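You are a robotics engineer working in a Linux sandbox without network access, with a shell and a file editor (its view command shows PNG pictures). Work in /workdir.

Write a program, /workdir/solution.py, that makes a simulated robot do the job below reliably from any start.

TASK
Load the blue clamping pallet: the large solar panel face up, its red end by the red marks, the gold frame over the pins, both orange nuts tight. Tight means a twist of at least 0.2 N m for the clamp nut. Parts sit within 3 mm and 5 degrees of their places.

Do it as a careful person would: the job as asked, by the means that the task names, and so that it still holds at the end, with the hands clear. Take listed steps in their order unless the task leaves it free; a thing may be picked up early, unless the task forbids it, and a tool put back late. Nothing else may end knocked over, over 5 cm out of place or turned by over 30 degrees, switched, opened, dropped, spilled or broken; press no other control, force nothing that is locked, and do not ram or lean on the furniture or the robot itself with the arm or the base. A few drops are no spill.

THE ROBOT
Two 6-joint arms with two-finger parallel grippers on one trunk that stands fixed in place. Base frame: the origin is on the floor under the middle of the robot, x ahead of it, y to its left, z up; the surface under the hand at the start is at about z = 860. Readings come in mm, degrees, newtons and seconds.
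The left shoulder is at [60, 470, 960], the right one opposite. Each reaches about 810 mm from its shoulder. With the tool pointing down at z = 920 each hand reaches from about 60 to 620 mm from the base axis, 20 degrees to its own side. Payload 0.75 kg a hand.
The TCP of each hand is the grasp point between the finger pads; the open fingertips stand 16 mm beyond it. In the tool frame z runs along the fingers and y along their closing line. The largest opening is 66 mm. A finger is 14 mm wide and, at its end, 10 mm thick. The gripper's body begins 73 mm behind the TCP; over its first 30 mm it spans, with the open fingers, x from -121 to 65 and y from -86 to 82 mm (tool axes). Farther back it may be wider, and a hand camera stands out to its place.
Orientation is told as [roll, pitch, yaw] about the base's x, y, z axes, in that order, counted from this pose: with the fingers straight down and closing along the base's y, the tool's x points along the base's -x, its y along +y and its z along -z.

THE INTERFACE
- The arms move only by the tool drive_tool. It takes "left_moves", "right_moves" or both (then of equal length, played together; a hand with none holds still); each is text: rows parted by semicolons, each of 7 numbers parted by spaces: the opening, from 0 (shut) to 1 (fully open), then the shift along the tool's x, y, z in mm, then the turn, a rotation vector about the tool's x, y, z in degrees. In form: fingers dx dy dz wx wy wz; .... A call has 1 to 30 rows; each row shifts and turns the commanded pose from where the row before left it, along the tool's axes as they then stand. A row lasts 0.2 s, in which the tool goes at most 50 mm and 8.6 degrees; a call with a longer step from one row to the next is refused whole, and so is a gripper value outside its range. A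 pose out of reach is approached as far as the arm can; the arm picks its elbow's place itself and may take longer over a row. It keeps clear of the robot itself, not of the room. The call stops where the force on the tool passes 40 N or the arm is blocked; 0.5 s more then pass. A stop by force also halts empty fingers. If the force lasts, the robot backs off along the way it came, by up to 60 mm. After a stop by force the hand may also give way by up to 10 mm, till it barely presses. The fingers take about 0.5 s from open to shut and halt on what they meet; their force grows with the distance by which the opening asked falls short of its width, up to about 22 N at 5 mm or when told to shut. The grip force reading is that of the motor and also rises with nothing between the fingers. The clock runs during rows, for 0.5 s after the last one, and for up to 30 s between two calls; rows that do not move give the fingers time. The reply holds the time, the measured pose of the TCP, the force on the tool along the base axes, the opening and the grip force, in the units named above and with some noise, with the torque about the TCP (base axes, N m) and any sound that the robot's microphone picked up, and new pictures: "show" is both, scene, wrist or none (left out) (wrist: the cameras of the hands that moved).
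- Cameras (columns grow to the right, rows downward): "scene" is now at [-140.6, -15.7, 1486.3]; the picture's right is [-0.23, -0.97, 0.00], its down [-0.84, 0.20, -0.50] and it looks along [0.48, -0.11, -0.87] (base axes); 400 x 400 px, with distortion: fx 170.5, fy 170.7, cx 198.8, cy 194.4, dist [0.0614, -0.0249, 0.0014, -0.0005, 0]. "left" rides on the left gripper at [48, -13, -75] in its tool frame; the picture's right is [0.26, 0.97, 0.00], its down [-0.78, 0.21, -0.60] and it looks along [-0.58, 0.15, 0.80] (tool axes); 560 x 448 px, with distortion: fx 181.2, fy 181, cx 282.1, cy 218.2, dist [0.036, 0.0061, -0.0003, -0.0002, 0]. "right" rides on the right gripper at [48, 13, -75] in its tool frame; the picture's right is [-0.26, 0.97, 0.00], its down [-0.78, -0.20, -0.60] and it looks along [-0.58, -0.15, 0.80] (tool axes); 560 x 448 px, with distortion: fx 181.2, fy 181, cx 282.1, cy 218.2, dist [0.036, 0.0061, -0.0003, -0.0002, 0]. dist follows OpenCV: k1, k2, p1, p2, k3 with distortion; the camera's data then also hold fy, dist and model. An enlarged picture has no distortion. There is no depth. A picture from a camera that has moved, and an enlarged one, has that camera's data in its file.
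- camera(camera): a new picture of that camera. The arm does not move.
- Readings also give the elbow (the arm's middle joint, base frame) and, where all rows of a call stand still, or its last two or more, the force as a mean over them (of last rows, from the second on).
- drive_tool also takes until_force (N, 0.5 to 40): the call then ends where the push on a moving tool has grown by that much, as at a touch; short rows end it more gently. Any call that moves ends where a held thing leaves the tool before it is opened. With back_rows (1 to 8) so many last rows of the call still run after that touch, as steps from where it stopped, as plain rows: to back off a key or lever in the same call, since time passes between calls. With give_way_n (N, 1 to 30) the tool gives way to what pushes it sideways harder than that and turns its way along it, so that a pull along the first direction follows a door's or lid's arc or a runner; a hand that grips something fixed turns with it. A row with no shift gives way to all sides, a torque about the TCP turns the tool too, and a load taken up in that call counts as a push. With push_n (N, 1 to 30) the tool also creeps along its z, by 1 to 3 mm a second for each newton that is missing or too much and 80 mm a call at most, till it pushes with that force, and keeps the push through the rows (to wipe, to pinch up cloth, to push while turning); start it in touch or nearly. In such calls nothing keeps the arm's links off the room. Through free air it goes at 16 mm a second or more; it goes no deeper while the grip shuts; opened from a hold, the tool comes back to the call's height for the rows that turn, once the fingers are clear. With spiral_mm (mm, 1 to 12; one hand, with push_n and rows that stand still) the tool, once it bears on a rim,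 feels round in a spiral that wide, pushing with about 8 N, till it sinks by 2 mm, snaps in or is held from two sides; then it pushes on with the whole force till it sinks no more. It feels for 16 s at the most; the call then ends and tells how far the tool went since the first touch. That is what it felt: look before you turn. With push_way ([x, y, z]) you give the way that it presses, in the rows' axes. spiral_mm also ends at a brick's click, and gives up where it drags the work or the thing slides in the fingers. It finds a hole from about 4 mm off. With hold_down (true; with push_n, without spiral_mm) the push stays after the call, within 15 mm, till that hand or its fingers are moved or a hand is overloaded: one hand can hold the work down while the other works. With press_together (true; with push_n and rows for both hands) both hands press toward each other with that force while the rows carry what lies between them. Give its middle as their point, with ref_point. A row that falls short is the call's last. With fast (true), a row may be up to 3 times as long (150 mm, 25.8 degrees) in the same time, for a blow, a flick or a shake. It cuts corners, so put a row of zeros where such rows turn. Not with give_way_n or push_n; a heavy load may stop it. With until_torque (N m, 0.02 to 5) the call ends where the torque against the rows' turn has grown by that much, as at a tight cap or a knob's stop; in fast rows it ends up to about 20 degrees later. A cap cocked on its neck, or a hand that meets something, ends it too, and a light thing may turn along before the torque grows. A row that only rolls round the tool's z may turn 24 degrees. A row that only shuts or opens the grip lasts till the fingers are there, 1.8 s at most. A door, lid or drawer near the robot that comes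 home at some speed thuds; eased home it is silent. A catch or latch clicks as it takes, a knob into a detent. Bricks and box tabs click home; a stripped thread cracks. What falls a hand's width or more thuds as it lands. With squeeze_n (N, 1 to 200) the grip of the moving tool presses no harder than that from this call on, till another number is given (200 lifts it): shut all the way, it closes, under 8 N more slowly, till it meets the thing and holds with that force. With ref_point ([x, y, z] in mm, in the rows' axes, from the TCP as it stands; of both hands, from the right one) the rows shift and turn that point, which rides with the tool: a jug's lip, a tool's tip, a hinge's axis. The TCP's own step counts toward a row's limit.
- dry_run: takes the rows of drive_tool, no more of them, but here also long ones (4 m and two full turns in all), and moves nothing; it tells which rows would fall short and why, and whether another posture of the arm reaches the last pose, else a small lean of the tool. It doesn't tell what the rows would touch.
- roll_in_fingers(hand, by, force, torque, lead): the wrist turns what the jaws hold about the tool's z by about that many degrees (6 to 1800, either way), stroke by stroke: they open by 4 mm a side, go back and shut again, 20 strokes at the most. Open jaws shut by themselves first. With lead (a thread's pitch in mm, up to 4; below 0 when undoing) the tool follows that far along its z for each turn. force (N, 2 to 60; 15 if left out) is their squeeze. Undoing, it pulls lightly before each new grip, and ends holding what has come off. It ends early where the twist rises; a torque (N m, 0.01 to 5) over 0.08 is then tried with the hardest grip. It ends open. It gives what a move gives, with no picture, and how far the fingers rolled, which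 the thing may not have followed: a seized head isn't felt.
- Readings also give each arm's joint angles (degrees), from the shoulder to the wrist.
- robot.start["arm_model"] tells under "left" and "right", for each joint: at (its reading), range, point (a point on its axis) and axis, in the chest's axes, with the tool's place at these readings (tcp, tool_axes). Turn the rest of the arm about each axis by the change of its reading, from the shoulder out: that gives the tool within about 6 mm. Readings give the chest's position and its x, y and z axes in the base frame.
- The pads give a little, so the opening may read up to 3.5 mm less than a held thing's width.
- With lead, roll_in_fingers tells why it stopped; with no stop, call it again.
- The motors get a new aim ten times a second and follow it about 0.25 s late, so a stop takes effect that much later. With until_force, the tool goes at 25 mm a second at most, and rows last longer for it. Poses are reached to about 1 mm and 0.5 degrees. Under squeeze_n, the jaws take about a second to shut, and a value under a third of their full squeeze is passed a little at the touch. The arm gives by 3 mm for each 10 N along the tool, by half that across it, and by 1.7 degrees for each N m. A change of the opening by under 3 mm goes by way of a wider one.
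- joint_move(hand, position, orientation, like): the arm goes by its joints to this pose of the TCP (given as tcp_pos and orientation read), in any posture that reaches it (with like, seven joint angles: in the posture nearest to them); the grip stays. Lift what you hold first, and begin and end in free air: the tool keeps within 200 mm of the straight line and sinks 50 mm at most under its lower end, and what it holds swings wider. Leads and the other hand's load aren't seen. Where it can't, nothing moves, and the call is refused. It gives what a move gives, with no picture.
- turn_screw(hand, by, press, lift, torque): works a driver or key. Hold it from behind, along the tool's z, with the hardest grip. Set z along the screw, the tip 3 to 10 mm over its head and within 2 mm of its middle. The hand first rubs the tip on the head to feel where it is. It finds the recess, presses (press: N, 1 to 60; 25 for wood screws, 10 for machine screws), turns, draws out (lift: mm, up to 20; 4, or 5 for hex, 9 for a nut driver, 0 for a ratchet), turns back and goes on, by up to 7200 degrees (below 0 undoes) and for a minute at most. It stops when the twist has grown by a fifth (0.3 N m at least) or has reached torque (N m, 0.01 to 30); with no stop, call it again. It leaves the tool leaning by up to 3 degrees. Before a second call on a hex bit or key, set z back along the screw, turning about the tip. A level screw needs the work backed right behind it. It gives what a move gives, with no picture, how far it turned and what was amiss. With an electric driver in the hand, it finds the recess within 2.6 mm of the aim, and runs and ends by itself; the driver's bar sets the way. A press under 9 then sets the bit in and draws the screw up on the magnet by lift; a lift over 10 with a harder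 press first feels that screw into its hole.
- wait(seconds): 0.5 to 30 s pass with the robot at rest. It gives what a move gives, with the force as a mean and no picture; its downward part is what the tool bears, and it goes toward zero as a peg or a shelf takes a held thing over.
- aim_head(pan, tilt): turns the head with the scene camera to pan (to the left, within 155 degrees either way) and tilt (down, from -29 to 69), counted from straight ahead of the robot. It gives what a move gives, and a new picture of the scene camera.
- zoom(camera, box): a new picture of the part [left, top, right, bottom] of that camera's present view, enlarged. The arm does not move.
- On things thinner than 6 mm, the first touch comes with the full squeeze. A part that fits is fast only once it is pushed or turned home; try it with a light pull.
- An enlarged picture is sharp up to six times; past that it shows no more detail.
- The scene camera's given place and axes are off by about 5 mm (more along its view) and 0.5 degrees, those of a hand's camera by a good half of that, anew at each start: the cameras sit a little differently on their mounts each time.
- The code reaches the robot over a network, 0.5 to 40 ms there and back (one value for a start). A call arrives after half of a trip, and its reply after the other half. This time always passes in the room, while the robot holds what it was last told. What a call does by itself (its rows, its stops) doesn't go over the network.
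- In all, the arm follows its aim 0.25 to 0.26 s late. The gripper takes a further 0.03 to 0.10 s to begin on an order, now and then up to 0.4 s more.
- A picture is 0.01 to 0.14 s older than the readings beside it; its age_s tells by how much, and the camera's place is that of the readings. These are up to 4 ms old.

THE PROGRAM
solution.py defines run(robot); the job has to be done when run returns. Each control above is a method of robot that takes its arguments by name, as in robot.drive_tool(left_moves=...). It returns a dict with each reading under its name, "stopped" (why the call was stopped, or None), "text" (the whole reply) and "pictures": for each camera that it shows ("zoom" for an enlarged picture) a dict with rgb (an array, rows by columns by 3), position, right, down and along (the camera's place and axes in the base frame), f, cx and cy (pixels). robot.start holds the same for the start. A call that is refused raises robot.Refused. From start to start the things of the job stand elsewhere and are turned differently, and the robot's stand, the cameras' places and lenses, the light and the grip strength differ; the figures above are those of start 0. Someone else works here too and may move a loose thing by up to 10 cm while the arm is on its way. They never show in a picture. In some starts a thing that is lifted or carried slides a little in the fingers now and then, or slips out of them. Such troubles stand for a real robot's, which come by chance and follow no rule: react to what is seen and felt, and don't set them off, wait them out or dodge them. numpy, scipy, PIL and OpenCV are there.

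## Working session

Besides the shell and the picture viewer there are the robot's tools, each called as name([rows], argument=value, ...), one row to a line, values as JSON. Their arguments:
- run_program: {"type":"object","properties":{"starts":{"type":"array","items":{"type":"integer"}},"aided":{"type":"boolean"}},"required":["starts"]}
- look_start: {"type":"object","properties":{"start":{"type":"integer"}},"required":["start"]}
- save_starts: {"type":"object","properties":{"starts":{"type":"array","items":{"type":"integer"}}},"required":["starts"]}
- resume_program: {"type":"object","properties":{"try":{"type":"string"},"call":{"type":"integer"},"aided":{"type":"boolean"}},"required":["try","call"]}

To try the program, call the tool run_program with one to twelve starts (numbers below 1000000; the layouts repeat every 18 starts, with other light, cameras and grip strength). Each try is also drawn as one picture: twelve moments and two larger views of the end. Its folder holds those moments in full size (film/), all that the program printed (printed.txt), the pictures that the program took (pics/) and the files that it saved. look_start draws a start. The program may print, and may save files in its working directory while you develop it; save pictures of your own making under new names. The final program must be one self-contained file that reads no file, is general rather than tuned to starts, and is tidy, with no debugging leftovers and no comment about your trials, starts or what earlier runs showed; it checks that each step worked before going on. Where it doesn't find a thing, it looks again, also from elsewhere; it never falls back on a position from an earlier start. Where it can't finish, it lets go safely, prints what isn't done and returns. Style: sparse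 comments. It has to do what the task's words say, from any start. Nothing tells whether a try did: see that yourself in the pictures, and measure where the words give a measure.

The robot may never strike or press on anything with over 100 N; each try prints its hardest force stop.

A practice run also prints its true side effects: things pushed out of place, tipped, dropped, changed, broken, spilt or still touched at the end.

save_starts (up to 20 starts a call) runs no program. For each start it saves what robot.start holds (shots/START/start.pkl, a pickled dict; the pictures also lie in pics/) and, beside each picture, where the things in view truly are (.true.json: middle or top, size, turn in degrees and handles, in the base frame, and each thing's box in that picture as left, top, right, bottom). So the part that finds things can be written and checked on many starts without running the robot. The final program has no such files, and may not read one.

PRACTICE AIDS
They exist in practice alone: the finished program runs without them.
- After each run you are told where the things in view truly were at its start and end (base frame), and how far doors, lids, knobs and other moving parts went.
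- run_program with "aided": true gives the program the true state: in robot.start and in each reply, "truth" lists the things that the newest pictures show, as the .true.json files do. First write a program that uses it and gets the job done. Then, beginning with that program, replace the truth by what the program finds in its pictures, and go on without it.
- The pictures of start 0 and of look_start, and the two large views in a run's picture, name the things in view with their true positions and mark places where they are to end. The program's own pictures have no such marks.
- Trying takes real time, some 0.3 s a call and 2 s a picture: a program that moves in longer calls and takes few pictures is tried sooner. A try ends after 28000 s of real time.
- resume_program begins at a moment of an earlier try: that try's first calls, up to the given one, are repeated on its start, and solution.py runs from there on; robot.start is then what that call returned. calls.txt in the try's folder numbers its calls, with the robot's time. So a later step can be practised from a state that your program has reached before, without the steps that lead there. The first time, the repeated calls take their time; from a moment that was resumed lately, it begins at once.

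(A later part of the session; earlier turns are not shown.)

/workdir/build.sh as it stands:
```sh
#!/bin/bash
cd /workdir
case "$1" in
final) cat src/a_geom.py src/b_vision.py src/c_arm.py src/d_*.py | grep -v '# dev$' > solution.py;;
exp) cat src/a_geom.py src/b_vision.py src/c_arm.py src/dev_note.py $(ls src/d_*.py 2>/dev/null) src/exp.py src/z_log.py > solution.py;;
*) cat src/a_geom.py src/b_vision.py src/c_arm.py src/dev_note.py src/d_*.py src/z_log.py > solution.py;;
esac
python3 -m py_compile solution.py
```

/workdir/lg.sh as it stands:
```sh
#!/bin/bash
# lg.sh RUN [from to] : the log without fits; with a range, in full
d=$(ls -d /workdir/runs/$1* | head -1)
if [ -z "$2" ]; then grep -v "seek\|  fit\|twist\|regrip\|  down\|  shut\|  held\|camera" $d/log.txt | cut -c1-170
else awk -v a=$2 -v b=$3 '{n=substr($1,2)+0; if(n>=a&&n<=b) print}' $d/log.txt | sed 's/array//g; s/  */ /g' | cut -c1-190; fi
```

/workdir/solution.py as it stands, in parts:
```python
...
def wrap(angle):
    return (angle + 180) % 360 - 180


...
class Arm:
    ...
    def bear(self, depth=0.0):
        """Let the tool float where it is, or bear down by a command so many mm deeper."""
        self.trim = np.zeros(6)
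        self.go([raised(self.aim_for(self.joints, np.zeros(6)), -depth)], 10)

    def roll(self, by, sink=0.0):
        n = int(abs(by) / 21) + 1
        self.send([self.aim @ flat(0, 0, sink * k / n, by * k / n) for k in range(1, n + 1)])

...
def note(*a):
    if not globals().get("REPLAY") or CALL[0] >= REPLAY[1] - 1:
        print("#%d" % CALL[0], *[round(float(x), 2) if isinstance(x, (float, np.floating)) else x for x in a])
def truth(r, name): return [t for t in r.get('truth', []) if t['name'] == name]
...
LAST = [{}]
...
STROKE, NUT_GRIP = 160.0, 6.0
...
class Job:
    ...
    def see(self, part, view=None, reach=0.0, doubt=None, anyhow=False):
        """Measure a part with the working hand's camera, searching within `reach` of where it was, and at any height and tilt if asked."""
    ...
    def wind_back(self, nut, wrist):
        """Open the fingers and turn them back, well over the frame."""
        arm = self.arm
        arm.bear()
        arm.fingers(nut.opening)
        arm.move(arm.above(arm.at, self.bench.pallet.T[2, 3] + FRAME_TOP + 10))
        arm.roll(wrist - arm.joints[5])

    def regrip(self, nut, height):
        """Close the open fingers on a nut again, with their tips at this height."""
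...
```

run_program(starts=[70,90,115,120,121,122,123,124,125,126,127,128], aided=true)

```text
start 70: the program ran to its end; ended at 682 s after 656 calls; force stops 0; side effects: none; picture: runs/047_start70/film.png
truly, at the start (base frame, mm): clamping pallet middle [376.0, 121.0, 878.0], turned -148.0 degrees; large solar panel middle [400.0, -38.0, 869.0], turned -92.0 degrees; clamp frame middle [351.0, 278.0, 864.0], turned 160.0 degrees; clamp nut middle [372.0, 414.0, 867.0], turned 83.0 degrees; clamp nut middle [475.0, 316.0, 867.0], turned -120.0 degrees; rubber stamp middle [555.0, -212.0, 890.0], turned -2.0 degrees; belt switch middle [575.0, 305.0, 924.0], turned to 50.0 degrees (shut 0.0, open 100.0); stopper switch middle [575.0, 250.0, 924.0], turned to 0.0 degrees (shut 0.0, open 90.0); clamp switch middle [575.0, 195.0, 924.0], turned to 0.0 degrees (shut 0.0, open 90.0); ink pad middle [553.0, -150.0, 865.0], turned -90.0 degrees; ribbed parts board middle [363.0, -96.0, 867.0], turned -59.0 degrees; main switch middle [575.0, 85.0, 923.0], turned to 90.0 degrees (shut 0.0, open 90.0); pass bin middle [680.0, -165.0, 877.0], turned -90.0 degrees
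truly, at the end (base frame, mm): clamping pallet middle [363.0, 116.0, 878.0], turned -151.0 degrees; large solar panel middle [363.0, 116.0, 879.0], turned -151.0 degrees; clamp frame middle [363.0, 116.0, 885.0], turned -151.0 degrees; clamp nut middle [417.0, 146.0, 896.0], turned 23.0 degrees; clamp nut middle [310.0, 87.0, 896.0], turned 38.0 degrees; belt switch middle [575.0, 305.0, 924.0], turned to 50.0 degrees (shut 0.0, open 100.0); stopper switch middle [575.0, 250.0, 924.0], turned to 0.0 degrees (shut 0.0, open 90.0); rubber stamp middle [555.0, -212.0, 890.0], turned -2.0 degrees; clamp switch middle [575.0, 195.0, 924.0], turned to 0.0 degrees (shut 0.0, open 90.0); ribbed parts board middle [363.0, -96.0, 867.0], turned -59.0 degrees; ink pad middle [553.0, -150.0, 865.0], turned -90.0 degrees
truly, parts that move: belt switch turns from 0 (shut) to 100 (open) degrees: 50 at the start, 50 to 50 on the way, 50 at the end; stopper switch turns from 0 (shut) to 90 (open) degrees: 0 at the start, 0 to 0 on the way, 0 at the end; clamp switch turns from 0 (shut) to 90 (open) degrees: 0 at the start, 0 to 0 on the way, 0 at the end; main switch turns from 0 (shut) to 90 (open) degrees: 90 at the start, 90 to 90 on the way, 90 at the end; reset button slides from 0 (shut) to 4 (open) mm: -0 at the start, -0 to -0 on the way, -0 at the end; emergency stop button slides from 0 (shut) to 8 (open) mm: 0 at the start, 0 to 0 on the way, 0 at the end; test button slides from 0 (shut) to 4 (open) mm: -0 at the start, -0 to -0 on the way, -0 at the end; supplies cupboard door turns from 0 (shut) to 110 (open) degrees: 0 at the start, 0 to 0 on the way, 0 at the end
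0 troubles:  || The pallet is loaded and both nuts are tight.

start 90: the program ran to its end; ended at 856 s after 843 calls; force stops 0; side effects: none; picture: runs/047_start90/film.png
truly, at the start (base frame, mm): clamping pallet middle [358.0, -75.0, 878.0], turned 7.0 degrees; large solar panel middle [311.0, -206.0, 875.0], turned -82.0 degrees; clamp frame middle [420.0, 52.0, 864.0], turned -8.0 degrees; clamp nut middle [450.0, 145.0, 867.0], turned 6.0 degrees; clamp nut middle [434.0, 196.0, 867.0], turned -55.0 degrees; ribbed parts board middle [338.0, -259.0, 867.0], turned -92.0 degrees; emergency stop button middle [575.0, -130.0, 939.0], slid to 0.0 (shut 0.0, open 8.0); main switch middle [575.0, -65.0, 923.0], turned to 90.0 degrees (shut 0.0, open 90.0); reset button middle [575.0, -10.0, 917.0], slid to -0.0 (shut 0.0, open 4.0); stopper switch middle [575.0, 100.0, 924.0], turned to 0.0 degrees (shut 0.0, open 90.0); clamp switch middle [575.0, 45.0, 924.0], turned to 0.0 degrees (shut 0.0, open 90.0); belt switch middle [575.0, 155.0, 924.0], turned to 50.0 degrees (shut 0.0, open 100.0); wiping sponge middle [550.0, -222.0, 871.0]; ink pad middle [553.0, -300.0, 865.0], turned -90.0 degrees; rubber stamp middle [555.0, -362.0, 890.0], turned -2.0 degrees
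truly, at the end (base frame, mm): clamping pallet middle [356.0, -68.0, 878.0], turned 9.0 degrees; large solar panel middle [356.0, -68.0, 879.0], turned 9.0 degrees; clamp frame middle [357.0, -69.0, 885.0], turned 9.0 degrees; clamp nut middle [416.0, -59.0, 896.0], turned 137.0 degrees; clamp nut middle [296.0, -78.0, 896.0], turned -48.0 degrees; ribbed parts board middle [340.0, -259.0, 867.0], turned -93.0 degrees; rubber stamp middle [555.0, -362.0, 890.0], turned -2.0 degrees; ink pad middle [553.0, -300.0, 865.0], turned -90.0 degrees; wiping sponge middle [550.0, -222.0, 871.0]; belt switch middle [575.0, 155.0, 924.0], turned to 50.0 degrees (shut 0.0, open 100.0); emergency stop button middle [575.0, -130.0, 939.0], slid to 0.0 (shut 0.0, open 8.0); pass bin middle [680.0, -315.0, 877.0], turned -90.0 degrees
truly, parts that move: emergency stop button slides from 0 (shut) to 8 (open) mm: 0 at the start, 0 to 0 on the way, 0 at the end; main switch turns from 0 (shut) to 90 (open) degrees: 90 at the start, 90 to 90 on the way, 90 at the end; reset button slides from 0 (shut) to 4 (open) mm: -0 at the start, -0 to -0 on the way, -0 at the end; stopper switch turns from 0 (shut) to 90 (open) degrees: 0 at the start, 0 to 0 on the way, 0 at the end; clamp switch turns from 0 (shut) to 90 (open) degrees: 0 at the start, 0 to 0 on the way, 0 at the end; belt switch turns from 0 (shut) to 100 (open) degrees: 50 at the start, 50 to 50 on the way, 50 at the end; supplies cupboard door turns from 0 (shut) to 110 (open) degrees: 0 at the start, 0 to 0 on the way, 0 at the end; test button slides from 0 (shut) to 4 (open) mm: -0 at the start, -0 to -0 on the way, -0 at the end
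1 troubles: #56 panel is not where it was || The pallet is loaded and both nuts are tight.

start 115: the program ran to its end; ended at 717 s after 651 calls; force stops 0; side effects: none; picture: runs/047_start115/film.png
truly, at the start (base frame, mm): clamping pallet middle [323.0, -24.0, 878.0], turned -77.0 degrees; large solar panel middle [471.0, -213.0, 861.0], turned -93.0 degrees; clamp frame middle [399.0, 165.0, 864.0], turned -12.0 degrees; clamp nut middle [346.0, 281.0, 867.0], turned 21.0 degrees; clamp nut middle [409.0, 273.0, 867.0], turned 26.0 degrees; ribbed parts board middle [360.0, -210.0, 867.0], turned -90.0 degrees; belt switch middle [575.0, 205.0, 924.0], turned to 50.0 degrees (shut 0.0, open 100.0); stopper switch middle [575.0, 150.0, 924.0], turned to 0.0 degrees (shut 0.0, open 90.0); emergency stop button middle [575.0, -80.0, 939.0], slid to 0.0 (shut 0.0, open 8.0); clamp switch middle [575.0, 95.0, 924.0], turned to 0.0 degrees (shut 0.0, open 90.0); main switch middle [575.0, -15.0, 923.0], turned to 90.0 degrees (shut 0.0, open 90.0); reset button middle [575.0, 40.0, 917.0], slid to -0.0 (shut 0.0, open 4.0); wiping sponge middle [550.0, -172.0, 871.0]; ink pad middle [553.0, -250.0, 865.0], turned -90.0 degrees; rubber stamp middle [555.0, -312.0, 890.0], turned -2.0 degrees
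truly, at the end (base frame, mm): clamping pallet middle [341.0, -16.0, 878.0], turned -84.0 degrees; large solar panel middle [341.0, -16.0, 879.0], turned -84.0 degrees; clamp frame middle [341.0, -17.0, 885.0], turned -84.0 degrees; clamp nut middle [335.0, 45.0, 896.0], turned -173.0 degrees; clamp nut middle [347.0, -77.0, 896.0], turned 51.0 degrees; ribbed parts board middle [360.0, -210.0, 867.0], turned -90.0 degrees; rubber stamp middle [555.0, -312.0, 890.0], turned -2.0 degrees; ink pad middle [553.0, -250.0, 865.0], turned -90.0 degrees; belt switch middle [575.0, 205.0, 924.0], turned to 50.0 degrees (shut 0.0, open 100.0); stopper switch middle [575.0, 150.0, 924.0], turned to 0.0 degrees (shut 0.0, open 90.0); wiping sponge middle [550.0, -172.0, 871.0]
truly, parts that move: belt switch turns from 0 (shut) to 100 (open) degrees: 50 at the start, 50 to 50 on the way, 50 at the end; stopper switch turns from 0 (shut) to 90 (open) degrees: 0 at the start, 0 to 0 on the way, 0 at the end; emergency stop button slides from 0 (shut) to 8 (open) mm: 0 at the start, 0 to 0 on the way, 0 at the end; clamp switch turns from 0 (shut) to 90 (open) degrees: 0 at the start, 0 to 0 on the way, 0 at the end; main switch turns from 0 (shut) to 90 (open) degrees: 90 at the start, 90 to 90 on the way, 90 at the end; reset button slides from 0 (shut) to 4 (open) mm: -0 at the start, -0 to -0 on the way, -0 at the end; test button slides from 0 (shut) to 4 (open) mm: -0 at the start, -0 to -0 on the way, -0 at the end; supplies cupboard door turns from 0 (shut) to 110 (open) degrees: 0 at the start, 0 to 0 on the way, 0 at the end
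2 troubles: #43 right arm was stopped: stopped in row 13 (right hand): t | #186 nut is not where it was || The pallet is loaded and both nuts are tight.

start 120: the program ran to its end; ended at 807 s after 728 calls; force stops 0; side effects: none; picture: runs/047_start120/film.png
truly, at the start (base frame, mm): clamping pallet middle [407.0, 50.0, 878.0], turned -176.0 degrees; large solar panel middle [281.0, -129.0, 864.0], turned -149.0 degrees; clamp frame middle [417.0, 184.0, 864.0], turned 149.0 degrees; clamp nut middle [294.0, 137.0, 867.0], turned -153.0 degrees; clamp nut middle [305.0, 218.0, 867.0], turned 65.0 degrees; ribbed parts board middle [362.0, -121.0, 867.0], turned -84.0 degrees; emergency stop button middle [575.0, 20.0, 939.0], slid to 0.0 (shut 0.0, open 8.0); wiping sponge middle [550.0, -72.0, 871.0]; main switch middle [575.0, 85.0, 923.0], turned to 90.0 degrees (shut 0.0, open 90.0); clamp switch middle [575.0, 195.0, 924.0], turned to 0.0 degrees (shut 0.0, open 90.0); ink pad middle [553.0, -150.0, 865.0], turned -90.0 degrees; stopper switch middle [575.0, 250.0, 924.0], turned to 0.0 degrees (shut 0.0, open 90.0); reset button middle [575.0, 140.0, 917.0], slid to -0.0 (shut 0.0, open 4.0); rubber stamp middle [555.0, -212.0, 890.0], turned -2.0 degrees; belt switch middle [575.0, 305.0, 924.0], turned to 50.0 degrees (shut 0.0, open 100.0)
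truly, at the end (base frame, mm): clamping pallet middle [405.0, 46.0, 878.0], turned -178.0 degrees; large solar panel middle [405.0, 45.0, 879.0], turned -178.0 degrees; clamp frame middle [405.0, 45.0, 885.0], turned -178.0 degrees; clamp nut middle [344.0, 44.0, 896.0], turned -39.0 degrees; clamp nut middle [466.0, 48.0, 896.0], turned -180.0 degrees; belt switch middle [575.0, 305.0, 924.0], turned to 50.0 degrees (shut 0.0, open 100.0); stopper switch middle [575.0, 250.0, 924.0], turned to 0.0 degrees (shut 0.0, open 90.0); ribbed parts board middle [362.0, -121.0, 867.0], turned -84.0 degrees; rubber stamp middle [555.0, -212.0, 890.0], turned -2.0 degrees; clamp switch middle [575.0, 195.0, 924.0], turned to 0.0 degrees (shut 0.0, open 90.0); ink pad middle [553.0, -150.0, 865.0], turned -90.0 degrees; reset button middle [575.0, 140.0, 917.0], slid to -0.0 (shut 0.0, open 4.0)
truly, parts that move: emergency stop button slides from 0 (shut) to 8 (open) mm: 0 at the start, 0 to 0 on the way, 0 at the end; main switch turns from 0 (shut) to 90 (open) degrees: 90 at the start, 90 to 90 on the way, 90 at the end; clamp switch turns from 0 (shut) to 90 (open) degrees: 0 at the start, 0 to 0 on the way, 0 at the end; stopper switch turns from 0 (shut) to 90 (open) degrees: 0 at the start, 0 to 0 on the way, 0 at the end; reset button slides from 0 (shut) to 4 (open) mm: -0 at the start, -0 to -0 on the way, -0 at the end; belt switch turns from 0 (shut) to 100 (open) degrees: 50 at the start, 50 to 50 on the way, 50 at the end; test button slides from 0 (shut) to 4 (open) mm: -0 at the start, -0 to -0 on the way, -0 at the end; supplies cupboard door turns from 0 (shut) to 110 (open) degrees: 0 at the start, 0 to 0 on the way, 0 at the end
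1 troubles: #110 left arm was stopped: stopped in row 10 (left hand): th || The pallet is loaded and both nuts are tight.

start 121: the program ran to its end; ended at 732 s after 687 calls; force stops 0; side effects: none; picture: runs/047_start121/film.png
truly, at the start (base frame, mm): clamping pallet middle [373.0, -23.0, 878.0], turned -39.0 degrees; large solar panel middle [379.0, -253.0, 875.0], turned -50.0 degrees; clamp frame middle [369.0, 163.0, 864.0], turned 166.0 degrees; clamp nut middle [354.0, 253.0, 867.0], turned -78.0 degrees; clamp nut middle [446.0, 257.0, 867.0], turned -7.0 degrees; belt switch middle [575.0, 205.0, 924.0], turned to 50.0 degrees (shut 0.0, open 100.0); stopper switch middle [575.0, 150.0, 924.0], turned to 0.0 degrees (shut 0.0, open 90.0); ribbed parts board middle [394.0, -236.0, 867.0], turned -85.0 degrees; clamp switch middle [575.0, 95.0, 924.0], turned to 0.0 degrees (shut 0.0, open 90.0); emergency stop button middle [575.0, -80.0, 939.0], slid to 0.0 (shut 0.0, open 8.0); main switch middle [575.0, -15.0, 923.0], turned to 90.0 degrees (shut 0.0, open 90.0); reset button middle [575.0, 40.0, 917.0], slid to -0.0 (shut 0.0, open 4.0); wiping sponge middle [550.0, -172.0, 871.0]; ink pad middle [553.0, -250.0, 865.0], turned -90.0 degrees; rubber stamp middle [555.0, -312.0, 890.0], turned -2.0 degrees
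truly, at the end (base frame, mm): clamping pallet middle [365.0, -14.0, 878.0], turned -23.0 degrees; large solar panel middle [365.0, -14.0, 879.0], turned -23.0 degrees; clamp frame middle [365.0, -14.0, 885.0], turned -23.0 degrees; clamp nut middle [421.0, -38.0, 896.0], turned 29.0 degrees; clamp nut middle [309.0, 10.0, 896.0], turned 63.0 degrees; ribbed parts board middle [394.0, -236.0, 867.0], turned -85.0 degrees; rubber stamp middle [555.0, -312.0, 890.0], turned -2.0 degrees; ink pad middle [553.0, -250.0, 865.0], turned -90.0 degrees; belt switch middle [575.0, 205.0, 924.0], turned to 50.0 degrees (shut 0.0, open 100.0); wiping sponge middle [550.0, -172.0, 871.0]; stopper switch middle [575.0, 150.0, 924.0], turned to 0.0 degrees (shut 0.0, open 90.0)
truly, parts that move: belt switch turns from 0 (shut) to 100 (open) degrees: 50 at the start, 50 to 50 on the way, 50 at the end; stopper switch turns from 0 (shut) to 90 (open) degrees: 0 at the start, 0 to 0 on the way, 0 at the end; clamp switch turns from 0 (shut) to 90 (open) degrees: 0 at the start, 0 to 0 on the way, 0 at the end; emergency stop button slides from 0 (shut) to 8 (open) mm: 0 at the start, 0 to 0 on the way, 0 at the end; main switch turns from 0 (shut) to 90 (open) degrees: 90 at the start, 90 to 90 on the way, 90 at the end; reset button slides from 0 (shut) to 4 (open) mm: -0 at the start, -0 to -0 on the way, -0 at the end; test button slides from 0 (shut) to 4 (open) mm: -0 at the start, -0 to -0 on the way, -0 at the end
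0 troubles:  || The pallet is loaded and both nuts are tight.

start 122: the program ran to its end; ended at 785 s after 714 calls; force stops 0; side effects: none; picture: runs/047_start122/film.png
truly, at the start (base frame, mm): clamping pallet middle [389.0, 36.0, 878.0], turned 106.0 degrees; large solar panel middle [399.0, -192.0, 864.0], turned -99.0 degrees; clamp frame middle [356.0, 230.0, 864.0], turned -130.0 degrees; clamp nut middle [454.0, 384.0, 867.0], turned 73.0 degrees; clamp nut middle [466.0, 239.0, 867.0], turned -75.0 degrees; ribbed parts board middle [325.0, -190.0, 867.0], turned -83.0 degrees; emergency stop button middle [575.0, -30.0, 939.0], slid to 0.0 (shut 0.0, open 8.0); main switch middle [575.0, 35.0, 923.0], turned to 90.0 degrees (shut 0.0, open 90.0); wiping sponge middle [550.0, -122.0, 871.0]; reset button middle [575.0, 90.0, 917.0], slid to -0.0 (shut 0.0, open 4.0); stopper switch middle [575.0, 200.0, 924.0], turned to 0.0 degrees (shut 0.0, open 90.0); ink pad middle [553.0, -200.0, 865.0], turned -90.0 degrees; belt switch middle [575.0, 255.0, 924.0], turned to 50.0 degrees (shut 0.0, open 100.0); clamp switch middle [575.0, 145.0, 924.0], turned to 0.0 degrees (shut 0.0, open 90.0); rubber stamp middle [555.0, -262.0, 890.0], turned -2.0 degrees
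truly, at the end (base frame, mm): clamping pallet middle [375.0, 32.0, 878.0], turned 104.0 degrees; large solar panel middle [375.0, 32.0, 879.0], turned 104.0 degrees; clamp frame middle [375.0, 33.0, 885.0], turned 104.0 degrees; clamp nut middle [390.0, -27.0, 896.0], turned 116.0 degrees; clamp nut middle [361.0, 91.0, 896.0], turned -62.0 degrees; ribbed parts board middle [325.0, -190.0, 867.0], turned -83.0 degrees; belt switch middle [575.0, 255.0, 924.0], turned to 50.0 degrees (shut 0.0, open 100.0); rubber stamp middle [555.0, -262.0, 890.0], turned -2.0 degrees; stopper switch middle [575.0, 200.0, 924.0], turned to 0.0 degrees (shut 0.0, open 90.0); ink pad middle [553.0, -200.0, 865.0], turned -90.0 degrees; clamp switch middle [575.0, 145.0, 924.0], turned to 0.0 degrees (shut 0.0, open 90.0)
truly, parts that move: emergency stop button slides from 0 (shut) to 8 (open) mm: 0 at the start, 0 to 0 on the way, 0 at the end; main switch turns from 0 (shut) to 90 (open) degrees: 90 at the start, 90 to 90 on the way, 90 at the end; reset button slides from 0 (shut) to 4 (open) mm: -0 at the start, -0 to -0 on the way, -0 at the end; stopper switch turns from 0 (shut) to 90 (open) degrees: 0 at the start, 0 to 0 on the way, 0 at the end; belt switch turns from 0 (shut) to 100 (open) degrees: 50 at the start, 50 to 50 on the way, 50 at the end; clamp switch turns from 0 (shut) to 90 (open) degrees: 0 at the start, 0 to 0 on the way, 0 at the end; test button slides from 0 (shut) to 4 (open) mm: -0 at the start, -0 to -0 on the way, -0 at the end; dross drawer slides from 0 (shut) to 42 (open) mm: 0 at the start, 0 to 0 on the way, 0 at the end
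0 troubles:  || The pallet is loaded and both nuts are tight.

start 123: the program ran to its end; ended at 874 s after 844 calls; force stops 0; side effects: none; picture: runs/047_start123/film.png
truly, at the start (base frame, mm): clamping pallet middle [401.0, -69.0, 878.0], turned 64.0 degrees; large solar panel middle [340.0, -280.0, 866.0], turned 66.0 degrees; clamp frame middle [386.0, 104.0, 864.0], turned 14.0 degrees; clamp nut middle [265.0, 230.0, 867.0], turned 162.0 degrees; clamp nut middle [455.0, 251.0, 867.0], turned 51.0 degrees; belt switch middle [575.0, 155.0, 924.0], turned to 50.0 degrees (shut 0.0, open 100.0); stopper switch middle [575.0, 100.0, 924.0], turned to 0.0 degrees (shut 0.0, open 90.0); clamp switch middle [575.0, 45.0, 924.0], turned to 0.0 degrees (shut 0.0, open 90.0); ribbed parts board middle [393.0, -298.0, 867.0], turned -114.0 degrees; reset button middle [575.0, -10.0, 917.0], slid to -0.0 (shut 0.0, open 4.0); emergency stop button middle [575.0, -130.0, 939.0], slid to 0.0 (shut 0.0, open 8.0); main switch middle [575.0, -65.0, 923.0], turned to 90.0 degrees (shut 0.0, open 90.0); wiping sponge middle [550.0, -222.0, 871.0]; ink pad middle [553.0, -300.0, 865.0], turned -90.0 degrees
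truly, at the end (base frame, mm): clamping pallet middle [400.0, -69.0, 878.0], turned 61.0 degrees; large solar panel middle [400.0, -69.0, 879.0], turned 61.0 degrees; clamp frame middle [400.0, -69.0, 885.0], turned 61.0 degrees; clamp nut middle [430.0, -16.0, 896.0], turned -43.0 degrees; clamp nut middle [371.0, -123.0, 896.0], turned -153.0 degrees; ribbed parts board middle [393.0, -298.0, 867.0], turned -114.0 degrees; rubber stamp middle [555.0, -362.0, 890.0], turned -2.0 degrees; ink pad middle [553.0, -300.0, 865.0], turned -90.0 degrees; wiping sponge middle [550.0, -222.0, 871.0]; belt switch middle [575.0, 155.0, 924.0], turned to 50.0 degrees (shut 0.0, open 100.0); emergency stop button middle [575.0, -130.0, 939.0], slid to 0.0 (shut 0.0, open 8.0)
truly, parts that move: belt switch turns from 0 (shut) to 100 (open) degrees: 50 at the start, 50 to 50 on the way, 50 at the end; stopper switch turns from 0 (shut) to 90 (open) degrees: 0 at the start, 0 to 0 on the way, 0 at the end; clamp switch turns from 0 (shut) to 90 (open) degrees: 0 at the start, 0 to 0 on the way, 0 at the end; reset button slides from 0 (shut) to 4 (open) mm: -0 at the start, -0 to -0 on the way, -0 at the end; emergency stop button slides from 0 (shut) to 8 (open) mm: 0 at the start, 0 to 0 on the way, 0 at the end; main switch turns from 0 (shut) to 90 (open) degrees: 90 at the start, 90 to 90 on the way, 90 at the end; supplies cupboard door turns from 0 (shut) to 110 (open) degrees: 0 at the start, 0 to 0 on the way, 0 at the end; test button slides from 0 (shut) to 4 (open) mm: -0 at the start, -0 to -0 on the way, -0 at the end
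0 troubles:  || The pallet is loaded and both nuts are tight.

start 124: the program ran to its end; ended at 721 s after 693 calls; force stops 0; side effects: none; picture: runs/047_start124/film.png
truly, at the start (base frame, mm): clamping pallet middle [376.0, 121.0, 878.0], turned -148.0 degrees; large solar panel middle [400.0, -38.0, 869.0], turned -92.0 degrees; clamp frame middle [351.0, 278.0, 864.0], turned 160.0 degrees; clamp nut middle [372.0, 414.0, 867.0], turned 83.0 degrees; clamp nut middle [475.0, 316.0, 867.0], turned -120.0 degrees; rubber stamp middle [555.0, -212.0, 890.0], turned -2.0 degrees; ink pad middle [553.0, -150.0, 865.0], turned -90.0 degrees; belt switch middle [575.0, 305.0, 924.0], turned to 50.0 degrees (shut 0.0, open 100.0); stopper switch middle [575.0, 250.0, 924.0], turned to 0.0 degrees (shut 0.0, open 90.0); ribbed parts board middle [363.0, -96.0, 867.0], turned -59.0 degrees; clamp switch middle [575.0, 195.0, 924.0], turned to 0.0 degrees (shut 0.0, open 90.0); reset button middle [575.0, 140.0, 917.0], slid to -0.0 (shut 0.0, open 4.0); pass bin middle [680.0, -165.0, 877.0], turned -90.0 degrees
truly, at the end (base frame, mm): clamping pallet middle [365.0, 123.0, 878.0], turned -152.0 degrees; large solar panel middle [365.0, 122.0, 879.0], turned -152.0 degrees; clamp frame middle [365.0, 122.0, 885.0], turned -152.0 degrees; clamp nut middle [419.0, 151.0, 896.0], turned 15.0 degrees; clamp nut middle [311.0, 95.0, 896.0], turned 34.0 degrees; belt switch middle [575.0, 305.0, 924.0], turned to 50.0 degrees (shut 0.0, open 100.0); stopper switch middle [575.0, 250.0, 924.0], turned to 0.0 degrees (shut 0.0, open 90.0); rubber stamp middle [555.0, -212.0, 890.0], turned -2.0 degrees; clamp switch middle [575.0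, 195.0, 924.0], turned to 0.0 degrees (shut 0.0, open 90.0); ribbed parts board middle [363.0, -96.0, 867.0], turned -59.0 degrees; ink pad middle [553.0, -150.0, 865.0], turned -90.0 degrees; reset button middle [575.0, 140.0, 917.0], slid to -0.0 (shut 0.0, open 4.0)
truly, parts that move: belt switch turns from 0 (shut) to 100 (open) degrees: 50 at the start, 50 to 50 on the way, 50 at the end; stopper switch turns from 0 (shut) to 90 (open) degrees: 0 at the start, 0 to 0 on the way, 0 at the end; clamp switch turns from 0 (shut) to 90 (open) degrees: 0 at the start, 0 to 0 on the way, 0 at the end; reset button slides from 0 (shut) to 4 (open) mm: -0 at the start, -0 to -0 on the way, -0 at the end; emergency stop button slides from 0 (shut) to 8 (open) mm: 0 at the start, 0 to 0 on the way, 0 at the end; main switch turns from 0 (shut) to 90 (open) degrees: 90 at the start, 90 to 90 on the way, 90 at the end; test button slides from 0 (shut) to 4 (open) mm: -0 at the start, -0 to -0 on the way, -0 at the end
0 troubles:  || The pallet is loaded and both nuts are tight.

start 125: the program ran to its end; ended at 798 s after 756 calls; force stops 0; side effects: none; picture: runs/047_start125/film.png
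truly, at the start (base frame, mm): clamping pallet middle [426.0, 0.0, 878.0], turned -89.0 degrees; large solar panel middle [510.0, -144.0, 861.0], turned 102.0 degrees; clamp frame middle [411.0, 193.0, 864.0], turned -93.0 degrees; clamp nut middle [398.0, 346.0, 867.0], turned 97.0 degrees; clamp nut middle [480.0, 262.0, 867.0], turned 179.0 degrees; ribbed parts board middle [410.0, -210.0, 867.0], turned -90.0 degrees; belt switch middle [625.0, 205.0, 924.0], turned to 50.0 degrees (shut 0.0, open 100.0); stopper switch middle [625.0, 150.0, 924.0], turned to 0.0 degrees (shut 0.0, open 90.0); clamp switch middle [625.0, 95.0, 924.0], turned to 0.0 degrees (shut 0.0, open 90.0); emergency stop button middle [625.0, -80.0, 939.0], slid to 0.0 (shut 0.0, open 8.0); main switch middle [625.0, -15.0, 923.0], turned to 90.0 degrees (shut 0.0, open 90.0); reset button middle [625.0, 40.0, 917.0], slid to -0.0 (shut 0.0, open 4.0); wiping sponge middle [600.0, -172.0, 871.0]; ink pad middle [603.0, -250.0, 865.0], turned -90.0 degrees
truly, at the end (base frame, mm): clamping pallet middle [430.0, 3.0, 878.0], turned -85.0 degrees; large solar panel middle [429.0, 4.0, 879.0], turned -85.0 degrees; clamp frame middle [430.0, 3.0, 885.0], turned -85.0 degrees; clamp nut middle [425.0, 64.0, 896.0], turned 169.0 degrees; clamp nut middle [435.0, -58.0, 896.0], turned -133.0 degrees; ribbed parts board middle [410.0, -210.0, 867.0], turned -90.0 degrees; rubber stamp middle [605.0, -312.0, 890.0], turned -2.0 degrees; ink pad middle [603.0, -250.0, 865.0], turned -90.0 degrees; belt switch middle [625.0, 205.0, 924.0], turned to 50.0 degrees (shut 0.0, open 100.0)
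truly, parts that move: belt switch turns from 0 (shut) to 100 (open) degrees: 50 at the start, 50 to 50 on the way, 50 at the end; stopper switch turns from 0 (shut) to 90 (open) degrees: 0 at the start, 0 to 0 on the way, 0 at the end; clamp switch turns from 0 (shut) to 90 (open) degrees: 0 at the start, 0 to 0 on the way, 0 at the end; emergency stop button slides from 0 (shut) to 8 (open) mm: 0 at the start, 0 to 0 on the way, 0 at the end; main switch turns from 0 (shut) to 90 (open) degrees: 90 at the start, 90 to 90 on the way, 90 at the end; reset button slides from 0 (shut) to 4 (open) mm: -0 at the start, -0 to -0 on the way, -0 at the end; supplies cupboard door turns from 0 (shut) to 110 (open) degrees: 0 at the start, 0 to 0 on the way, 0 at the end; test button slides from 0 (shut) to 4 (open) mm: -0 at the start, -0 to -0 on the way, -0 at the end
1 troubles: #187 nut is not where it was || The pallet is loaded and both nuts are tight.

start 126: the program ran to its end; ended at 800 s after 773 calls; force stops 0; side effects: none; picture: runs/047_start126/film.png
truly, at the start (base frame, mm): clamping pallet middle [358.0, -75.0, 878.0], turned 7.0 degrees; large solar panel middle [311.0, -206.0, 875.0], turned -82.0 degrees; clamp frame middle [420.0, 52.0, 864.0], turned -8.0 degrees; clamp nut middle [450.0, 145.0, 867.0], turned 6.0 degrees; clamp nut middle [434.0, 195.0, 867.0], turned -55.0 degrees; ribbed parts board middle [337.0, -259.0, 867.0], turned -92.0 degrees; emergency stop button middle [575.0, -130.0, 939.0], slid to 0.0 (shut 0.0, open 8.0); stopper switch middle [575.0, 100.0, 924.0], turned to 0.0 degrees (shut 0.0, open 90.0); main switch middle [575.0, -65.0, 923.0], turned to 90.0 degrees (shut 0.0, open 90.0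); belt switch middle [575.0, 155.0, 924.0], turned to 50.0 degrees (shut 0.0, open 100.0); clamp switch middle [575.0, 45.0, 924.0], turned to 0.0 degrees (shut 0.0, open 90.0); reset button middle [575.0, -10.0, 917.0], slid to -0.0 (shut 0.0, open 4.0); wiping sponge middle [550.0, -222.0, 871.0]; ink pad middle [553.0, -300.0, 865.0], turned -90.0 degrees; rubber stamp middle [555.0, -362.0, 890.0], turned -2.0 degrees
truly, at the end (base frame, mm): clamping pallet middle [350.0, -71.0, 878.0], turned 8.0 degrees; large solar panel middle [350.0, -72.0, 879.0], turned 8.0 degrees; clamp frame middle [351.0, -72.0, 885.0], turned 8.0 degrees; clamp nut middle [411.0, -63.0, 896.0], turned 138.0 degrees; clamp nut middle [290.0, -80.0, 896.0], turned 93.0 degrees; ribbed parts board middle [339.0, -258.0, 867.0], turned -92.0 degrees; rubber stamp middle [555.0, -362.0, 890.0], turned -2.0 degrees; ink pad middle [553.0, -300.0, 865.0], turned -90.0 degrees; wiping sponge middle [550.0, -222.0, 871.0]; belt switch middle [575.0, 155.0, 924.0], turned to 50.0 degrees (shut 0.0, open 100.0); emergency stop button middle [575.0, -130.0, 939.0], slid to 0.0 (shut 0.0, open 8.0); pass bin middle [680.0, -315.0, 877.0], turned -90.0 degrees
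truly, parts that move: emergency stop button slides from 0 (shut) to 8 (open) mm: 0 at the start, 0 to 0 on the way, 0 at the end; stopper switch turns from 0 (shut) to 90 (open) degrees: 0 at the start, 0 to 0 on the way, 0 at the end; main switch turns from 0 (shut) to 90 (open) degrees: 90 at the start, 90 to 90 on the way, 90 at the end; belt switch turns from 0 (shut) to 100 (open) degrees: 50 at the start, 50 to 50 on the way, 50 at the end; clamp switch turns from 0 (shut) to 90 (open) degrees: 0 at the start, 0 to 0 on the way, 0 at the end; reset button slides from 0 (shut) to 4 (open) mm: -0 at the start, -0 to -0 on the way, -0 at the end; supplies cupboard door turns from 0 (shut) to 110 (open) degrees: 0 at the start, 0 to 0 on the way, 0 at the end; test button slides from 0 (shut) to 4 (open) mm: -0 at the start, -0 to -0 on the way, -0 at the end
1 troubles: #63 pallet is not where it was || The pallet is loaded and both nuts are tight.

start 127: the program ran to its end; ended at 840 s after 792 calls; force stops 0; side effects: none; picture: runs/047_start127/film.png
truly, at the start (base frame, mm): clamping pallet middle [426.0, 39.0, 878.0], turned -78.0 degrees; large solar panel middle [403.0, -198.0, 872.0], turned 76.0 degrees; clamp frame middle [551.0, 50.0, 864.0], turned 79.0 degrees; clamp nut middle [447.0, 208.0, 867.0], turned -37.0 degrees; clamp nut middle [573.0, 273.0, 867.0], turned -64.0 degrees; ribbed parts board middle [453.0, -185.0, 867.0], turned -116.0 degrees; emergency stop button middle [675.0, -30.0, 939.0], slid to 0.0 (shut 0.0, open 8.0); wiping sponge middle [650.0, -122.0, 871.0]; main switch middle [675.0, 35.0, 923.0], turned to 90.0 degrees (shut 0.0, open 90.0); stopper switch middle [675.0, 200.0, 924.0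], turned to 0.0 degrees (shut 0.0, open 90.0); ink pad middle [653.0, -200.0, 865.0], turned -90.0 degrees; clamp switch middle [675.0, 145.0, 924.0], turned to 0.0 degrees (shut 0.0, open 90.0); belt switch middle [675.0, 255.0, 924.0], turned to 50.0 degrees (shut 0.0, open 100.0)
truly, at the end (base frame, mm): clamping pallet middle [415.0, 42.0, 878.0], turned -84.0 degrees; large solar panel middle [415.0, 41.0, 879.0], turned -84.0 degrees; clamp frame middle [415.0, 42.0, 885.0], turned -84.0 degrees; clamp nut middle [422.0, -19.0, 896.0], turned 68.0 degrees; clamp nut middle [409.0, 103.0, 896.0], turned -25.0 degrees; ribbed parts board middle [453.0, -185.0, 867.0], turned -116.0 degrees; rubber stamp middle [655.0, -262.0, 890.0], turned -2.0 degrees; belt switch middle [675.0, 255.0, 924.0], turned to 50.0 degrees (shut 0.0, open 100.0)
truly, parts that move: emergency stop button slides from 0 (shut) to 8 (open) mm: 0 at the start, 0 to 0 on the way, 0 at the end; main switch turns from 0 (shut) to 90 (open) degrees: 90 at the start, 90 to 90 on the way, 90 at the end; stopper switch turns from 0 (shut) to 90 (open) degrees: 0 at the start, 0 to 0 on the way, 0 at the end; clamp switch turns from 0 (shut) to 90 (open) degrees: 0 at the start, 0 to 0 on the way, 0 at the end; belt switch turns from 0 (shut) to 100 (open) degrees: 50 at the start, 50 to 50 on the way, 50 at the end; reset button slides from 0 (shut) to 4 (open) mm: -0 at the start, -0 to -0 on the way, -0 at the end; test button slides from 0 (shut) to 4 (open) mm: -0 at the start, -0 to -0 on the way, -0 at the end; supplies cupboard door turns from 0 (shut) to 110 (open) degrees: 0 at the start, 0 to 0 on the way, 0 at the end
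0 troubles:  || The pallet is loaded and both nuts are tight.

start 128: the program ran to its end; ended at 839 s after 819 calls; force stops 0; side effects: none; picture: runs/047_start128/film.png
truly, at the start (base frame, mm): clamping pallet middle [501.0, 54.0, 878.0], turned 81.0 degrees; large solar panel middle [494.0, -188.0, 864.0], turned 20.0 degrees; clamp frame middle [350.0, 107.0, 864.0], turned 71.0 degrees; clamp nut middle [343.0, 241.0, 867.0], turned 117.0 degrees; clamp nut middle [410.0, 249.0, 867.0], turned -102.0 degrees; ribbed parts board middle [407.0, -215.0, 867.0], turned -83.0 degrees; emergency stop button middle [625.0, -30.0, 939.0], slid to 0.0 (shut 0.0, open 8.0); belt switch middle [625.0, 255.0, 924.0], turned to 50.0 degrees (shut 0.0, open 100.0); stopper switch middle [625.0, 200.0, 924.0], turned to 0.0 degrees (shut 0.0, open 90.0); main switch middle [625.0, 35.0, 923.0], turned to 90.0 degrees (shut 0.0, open 90.0); wiping sponge middle [600.0, -122.0, 871.0]; clamp switch middle [625.0, 145.0, 924.0], turned to 0.0 degrees (shut 0.0, open 90.0); reset button middle [625.0, 90.0, 917.0], slid to -0.0 (shut 0.0, open 4.0); ink pad middle [603.0, -200.0, 865.0], turned -90.0 degrees; rubber stamp middle [605.0, -262.0, 890.0], turned -2.0 degrees
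truly, at the end (base frame, mm): clamping pallet middle [504.0, 61.0, 878.0], turned 82.0 degrees; large solar panel middle [504.0, 60.0, 879.0], turned 82.0 degrees; clamp frame middle [504.0, 61.0, 885.0], turned 82.0 degrees; clamp nut middle [495.0, 0.0, 896.0], turned 149.0 degrees; clamp nut middle [513.0, 121.0, 896.0], turned -74.0 degrees; ribbed parts board middle [407.0, -215.0, 867.0], turned -83.0 degrees; rubber stamp middle [605.0, -262.0, 890.0], turned -2.0 degrees; belt switch middle [625.0, 255.0, 924.0], turned to 50.0 degrees (shut 0.0, open 100.0); stopper switch middle [625.0, 200.0, 924.0], turned to 0.0 degrees (shut 0.0, open 90.0); ink pad middle [603.0, -200.0, 865.0], turned -90.0 degrees
truly, parts that move: emergency stop button slides from 0 (shut) to 8 (open) mm: 0 at the start, 0 to 0 on the way, 0 at the end; belt switch turns from 0 (shut) to 100 (open) degrees: 50 at the start, 50 to 50 on the way, 50 at the end; stopper switch turns from 0 (shut) to 90 (open) degrees: 0 at the start, 0 to 0 on the way, 0 at the end; main switch turns from 0 (shut) to 90 (open) degrees: 90 at the start, 90 to 90 on the way, 90 at the end; clamp switch turns from 0 (shut) to 90 (open) degrees: 0 at the start, 0 to 0 on the way, 0 at the end; reset button slides from 0 (shut) to 4 (open) mm: -0 at the start, -0 to -0 on the way, -0 at the end; test button slides from 0 (shut) to 4 (open) mm: -0 at the start, -0 to -0 on the way, -0 at the end; supplies cupboard door turns from 0 (shut) to 110 (open) degrees: 0 at the start, 0 to 0 on the way, 0 at the end
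1 troubles: #147 left arm was stopped: stopped in row 8 (left hand): the || The pallet is loaded and both nuts are tight.
```

```bash
cd /workdir && for d in runs/047_*; do echo -n "$(basename $d): "; grep "TIGHT\|BRACE" $d/log.txt | awk '{ if ($2=="BRACE") printf " ||"; else printf " %s%s", $3, ($4=="True"?"S":"")}'; echo; done; cat tmp/tp.py
```

```text
047_start115:  || 0.02 0.4S || 0.39S
047_start120:  || 0.05 0.31S 0.16S 0.36S || 0.36S
047_start121:  || 0.0 0.22S 0.38S || 0.14 0.4S
047_start122:  || 0.03 0.27S 0.42S || 0.09 0.14 0.36S
047_start123:  || 0.0 0.14S 0.29S || 0.12 0.28S 0.25S 0.26S 0.28S
047_start124:  || 0.05 0.25S 0.41S || 0.14 0.11 0.36S
047_start125:  || 0.05 0.28S 0.35S || 0.1 0.29S 0.31S
047_start126:  || 0.03 0.14S 0.29S || 0.11 0.29S 0.29S
047_start127:  || 0.01 0.41S || 0.12 0.34S
047_start128:  || 0.03 0.28S 0.27S 0.36S || 0.13 0.24S 0.28S 0.27S
047_start70:  || 0.01 0.21S 0.32S || 0.1 0.36S
047_start90:  || 0.02 0.26S 0.19S 0.18S 0.26S || 0.11 0.29S 0.0 0.29S
import glob,re,sys
for d in sorted(glob.glob('runs/%s*'%sys.argv[1])):
    cur=[]
    for l in open(d+'/log.txt'):
        m=re.search(r'twist (-?\d+) T (-?[\d.]+) w ([\d.]+)',l)
        if m: cur.append((int(m[1]),float(m[2])))
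        if 'TIGHT' in l:
            hi=[a for a,t in cur if t>0.15]
            if hi: print(d[9:],'span',cur[-1][0]-hi[0],' '.join('%d'%(100*t) for a,t in cur if a>=hi[0]-20),'|',l.split('TIGHT')[1].split('[')[0])
            cur=[]
```

```bash
cd /workdir && python3 tmp/tp.py 047_start127 | cut -c1-260; python3 tmp/tp.py 047_start122 | cut -c1-260
```

```text
start127 span 24 5 24 28 35 42 41 |  0.41 True 0.05 
start127 span 18 15 18 28 34 39 |  0.34 True 0.04 
start122 span 24 8 27 34 34 27 22 |  0.27 True 0.03 
start122 span 23 19 26 36 42 44 |  0.42 True 0.03 
start122 span 12 32 36 33 |  0.36 True 0.05 
```

```bash
cd /workdir && for s in 123 126 128 90 120; do python3 tmp/tp.py 047_start$s | cut -c1-200; done; ./lg.sh 047_start123 | tail -32 | cut -c1-150
```

```text
start123 span 12 10 18 11 14 |  0.14 True 0.05 
start123 span 36 18 21 10 12 24 28 33 |  0.29 True 0.04 
start123 span 24 9 14 15 20 24 28 32 25 |  0.28 True 0.05 
start123 span 11 13 6 24 33 25 |  0.25 True 0.05 
start123 span 31 23 7 18 30 26 16 |  0.26 True 0.04 
start123 span 30 18 15 16 34 28 19 |  0.28 True 0.03 
start126 span 0 14 23 |  0.14 True 0.05 
start126 span 0 28 |  0.29 True 0.03 
start126 span 41 14 26 19 7 18 26 31 28 26 |  0.29 True 0.03 
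start126 span 7 28 25 |  0.29 True 0.03 
start128 span 11 11 22 28 32 |  0.28 True 0.05 
start128 span 12 20 27 22 |  0.27 True 0.05 
start128 span 12 16 36 24 |  0.36 True 0.02 
start128 span 12 14 22 24 27 |  0.24 True 0.05 
start128 span 12 20 28 24 |  0.28 True 0.05 
start128 span 18 19 27 27 18 |  0.27 True 0.05 
start90 span 12 7 23 26 28 |  0.26 True 0.04 
start90 span 0 19 |  0.19 True 0.04 
start90 span 6 18 13 |  0.18 True 0.04 
start90 span 29 16 12 13 26 35 23 |  0.26 True 0.04 
start90 span 19 14 26 35 28 21 |  0.29 True 0.04 
start90 span 0 28 |  0.29 True 0.03 
start120 span 24 15 16 22 28 31 38 |  0.31 True 0.05 
start120 span 0 16 |  0.16 True 0.05 
start120 span 24 19 4 28 40 36 |  0.36 True 0.05 
start120 span 48 17 22 21 14 14 25 36 43 34 |  0.36 True 0.05 
#518   nut at -61.03 -0.4 29.54 [351.44  48.31   0.65  31.1   -0.    -0.19] ('true', [356.0, 49.0, 878.0], 31.0) (896.0, 105.0) (896.0, 24.0)
#523 USE right [ 0.01 -0.39 -0.1   4.   -1.53 -0.99] [0.32 0.39 0.67 0.13 0.31 0.68] [352.8   58.54   0.07  31.99  -0.25   0.36]
#527 USE left [ 0.    0.6  -0.84 -0.54  1.5   2.2 ] [0.32 0.31 0.5  0.13 0.26 0.46] [352.89  46.95  -0.04  30.9    0.53   0.09]
#546   BRACE left [ 0.5  -1.18  2.59 -0.55 -0.07  0.15] [-3.8  1.8  1.4]
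#547   straddle 23.8
#548 TAKE nut right 12 [  0.   0.   5.   0.   0. 120.]
#575 TIGHT 0.0 False 0.05 [0.05 0.18]
#580   straddle 23.7
#596 TIGHT 0.14 True 0.05 [-1.32  0.35]
#601   straddle 23.9
#618 TIGHT 0.29 True 0.04 [-1.78  0.81]
#626 PLAN nut [10.93]
#626 SHIFT pallet left 5 [352.8   58.54  31.99] [348.    60.29  91.99]
#629 USE left [ 0.    0.57 -0.77 -0.48  1.44  2.19] [0.33 0.31 0.48 0.13 0.25 0.47] [351.79  45.58   0.42  27.94   0.43   0.04]
#629 TAKE pallet left 5 [-35.   0.  12.   0.   0. 180.]
#657 USE right [ 0.01 -0.48 -0.05  4.03 -1.55 -1.03] [0.33 0.38 0.67 0.13 0.31 0.68] [344.63  71.37  -0.08  92.69   0.07  -0.15]
#686   BRACE right [ 1.    0.01  1.79  0.19  0.17 -0.41] [-0.7  0.4  0.8]
#687   straddle 24.1
#688 TAKE nut left 33 [  0.   0.   5.   0.   0. -30.]
#713 TIGHT 0.12 False 0.05 [ 1.51 -2.64]
#718   straddle 24.1
#737 TIGHT 0.28 True 0.05 [ 2.97 -4.43]
#742   straddle 23.9
#757 TIGHT 0.25 True 0.05 [ 5.25 -1.9 ]
#762   straddle 23.7
#779 TIGHT 0.26 True 0.04 [ 3.68 -1.81]
#784   straddle 24.0
#801 TIGHT 0.28 True 0.03 [ 2.63 -1.5 ]
#809 SHIFT pallet right 1 [347.21  59.81  91.59] [398.   -59.71  61.59]
#812 USE right [ 0.01 -0.53 -0.02  4.05 -1.52 -1.04] [0.33 0.38 0.67 0.13 0.31 0.67] [345.07  72.18   0.05  89.61   0.04  -0.13]
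#812 TAKE pallet right 1 [-35.     0.    13.22   0.   -10.     0.  ]
The pallet is loaded and both nuts are tight.
```

```bash
cd /workdir && cp src/exp.py tmp/exp_drop.py && cat > src/exp.py <<'E'
REPLAY=None
LOOSE=[False]
_twist=Job.twist
def twist_back(self,last,gently):
    if not LOOSE[0]: return _twist(self,last,gently)
    arm=self.arm
    nut=min(self.bench.nuts,key=lambda n:np.linalg.norm(n.T[:2,3]-arm.at[:2,3]))
    self.wind_back(nut,arm.joints[5]+120)
    idle=[]
    for _ in range(4): arm.roll(-4);idle.append(arm.torque)
    self.see(nut,reach=6);self.regrip(nut,nut.T[2,3]+NUT_GRIP);arm.bear(4)
    out=[]
    for _ in range(22):
        arm.roll(-3)
        r=LAST[0];p=truth(r,"clamping pallet");n=sorted(truth(r,"clamp nut"),key=lambda t:np.linalg.norm(np.array(t["centre"][:2])-arm.at[:2,3]))
        out.append("%d(%d)"%(-100*(arm.torque-np.median(idle)),wrap(n[0]["yaw"]-p[0]["yaw"]) if p and n else 0))
    note("LOOSEN",nut.seat[0,3],np.median(idle)," ".join(out))
    return 1.0,True
Job.twist=twist_back
_home=Job.bring_home
def bring_home(self):
    if LOOSE[0]: return True
    LOOSE[0]=True
    for n in self.bench.nuts: n.done=False
    return False
Job.bring_home=bring_home
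E
./build.sh exp && grep -c "" solution.py
```

```text
1680
```

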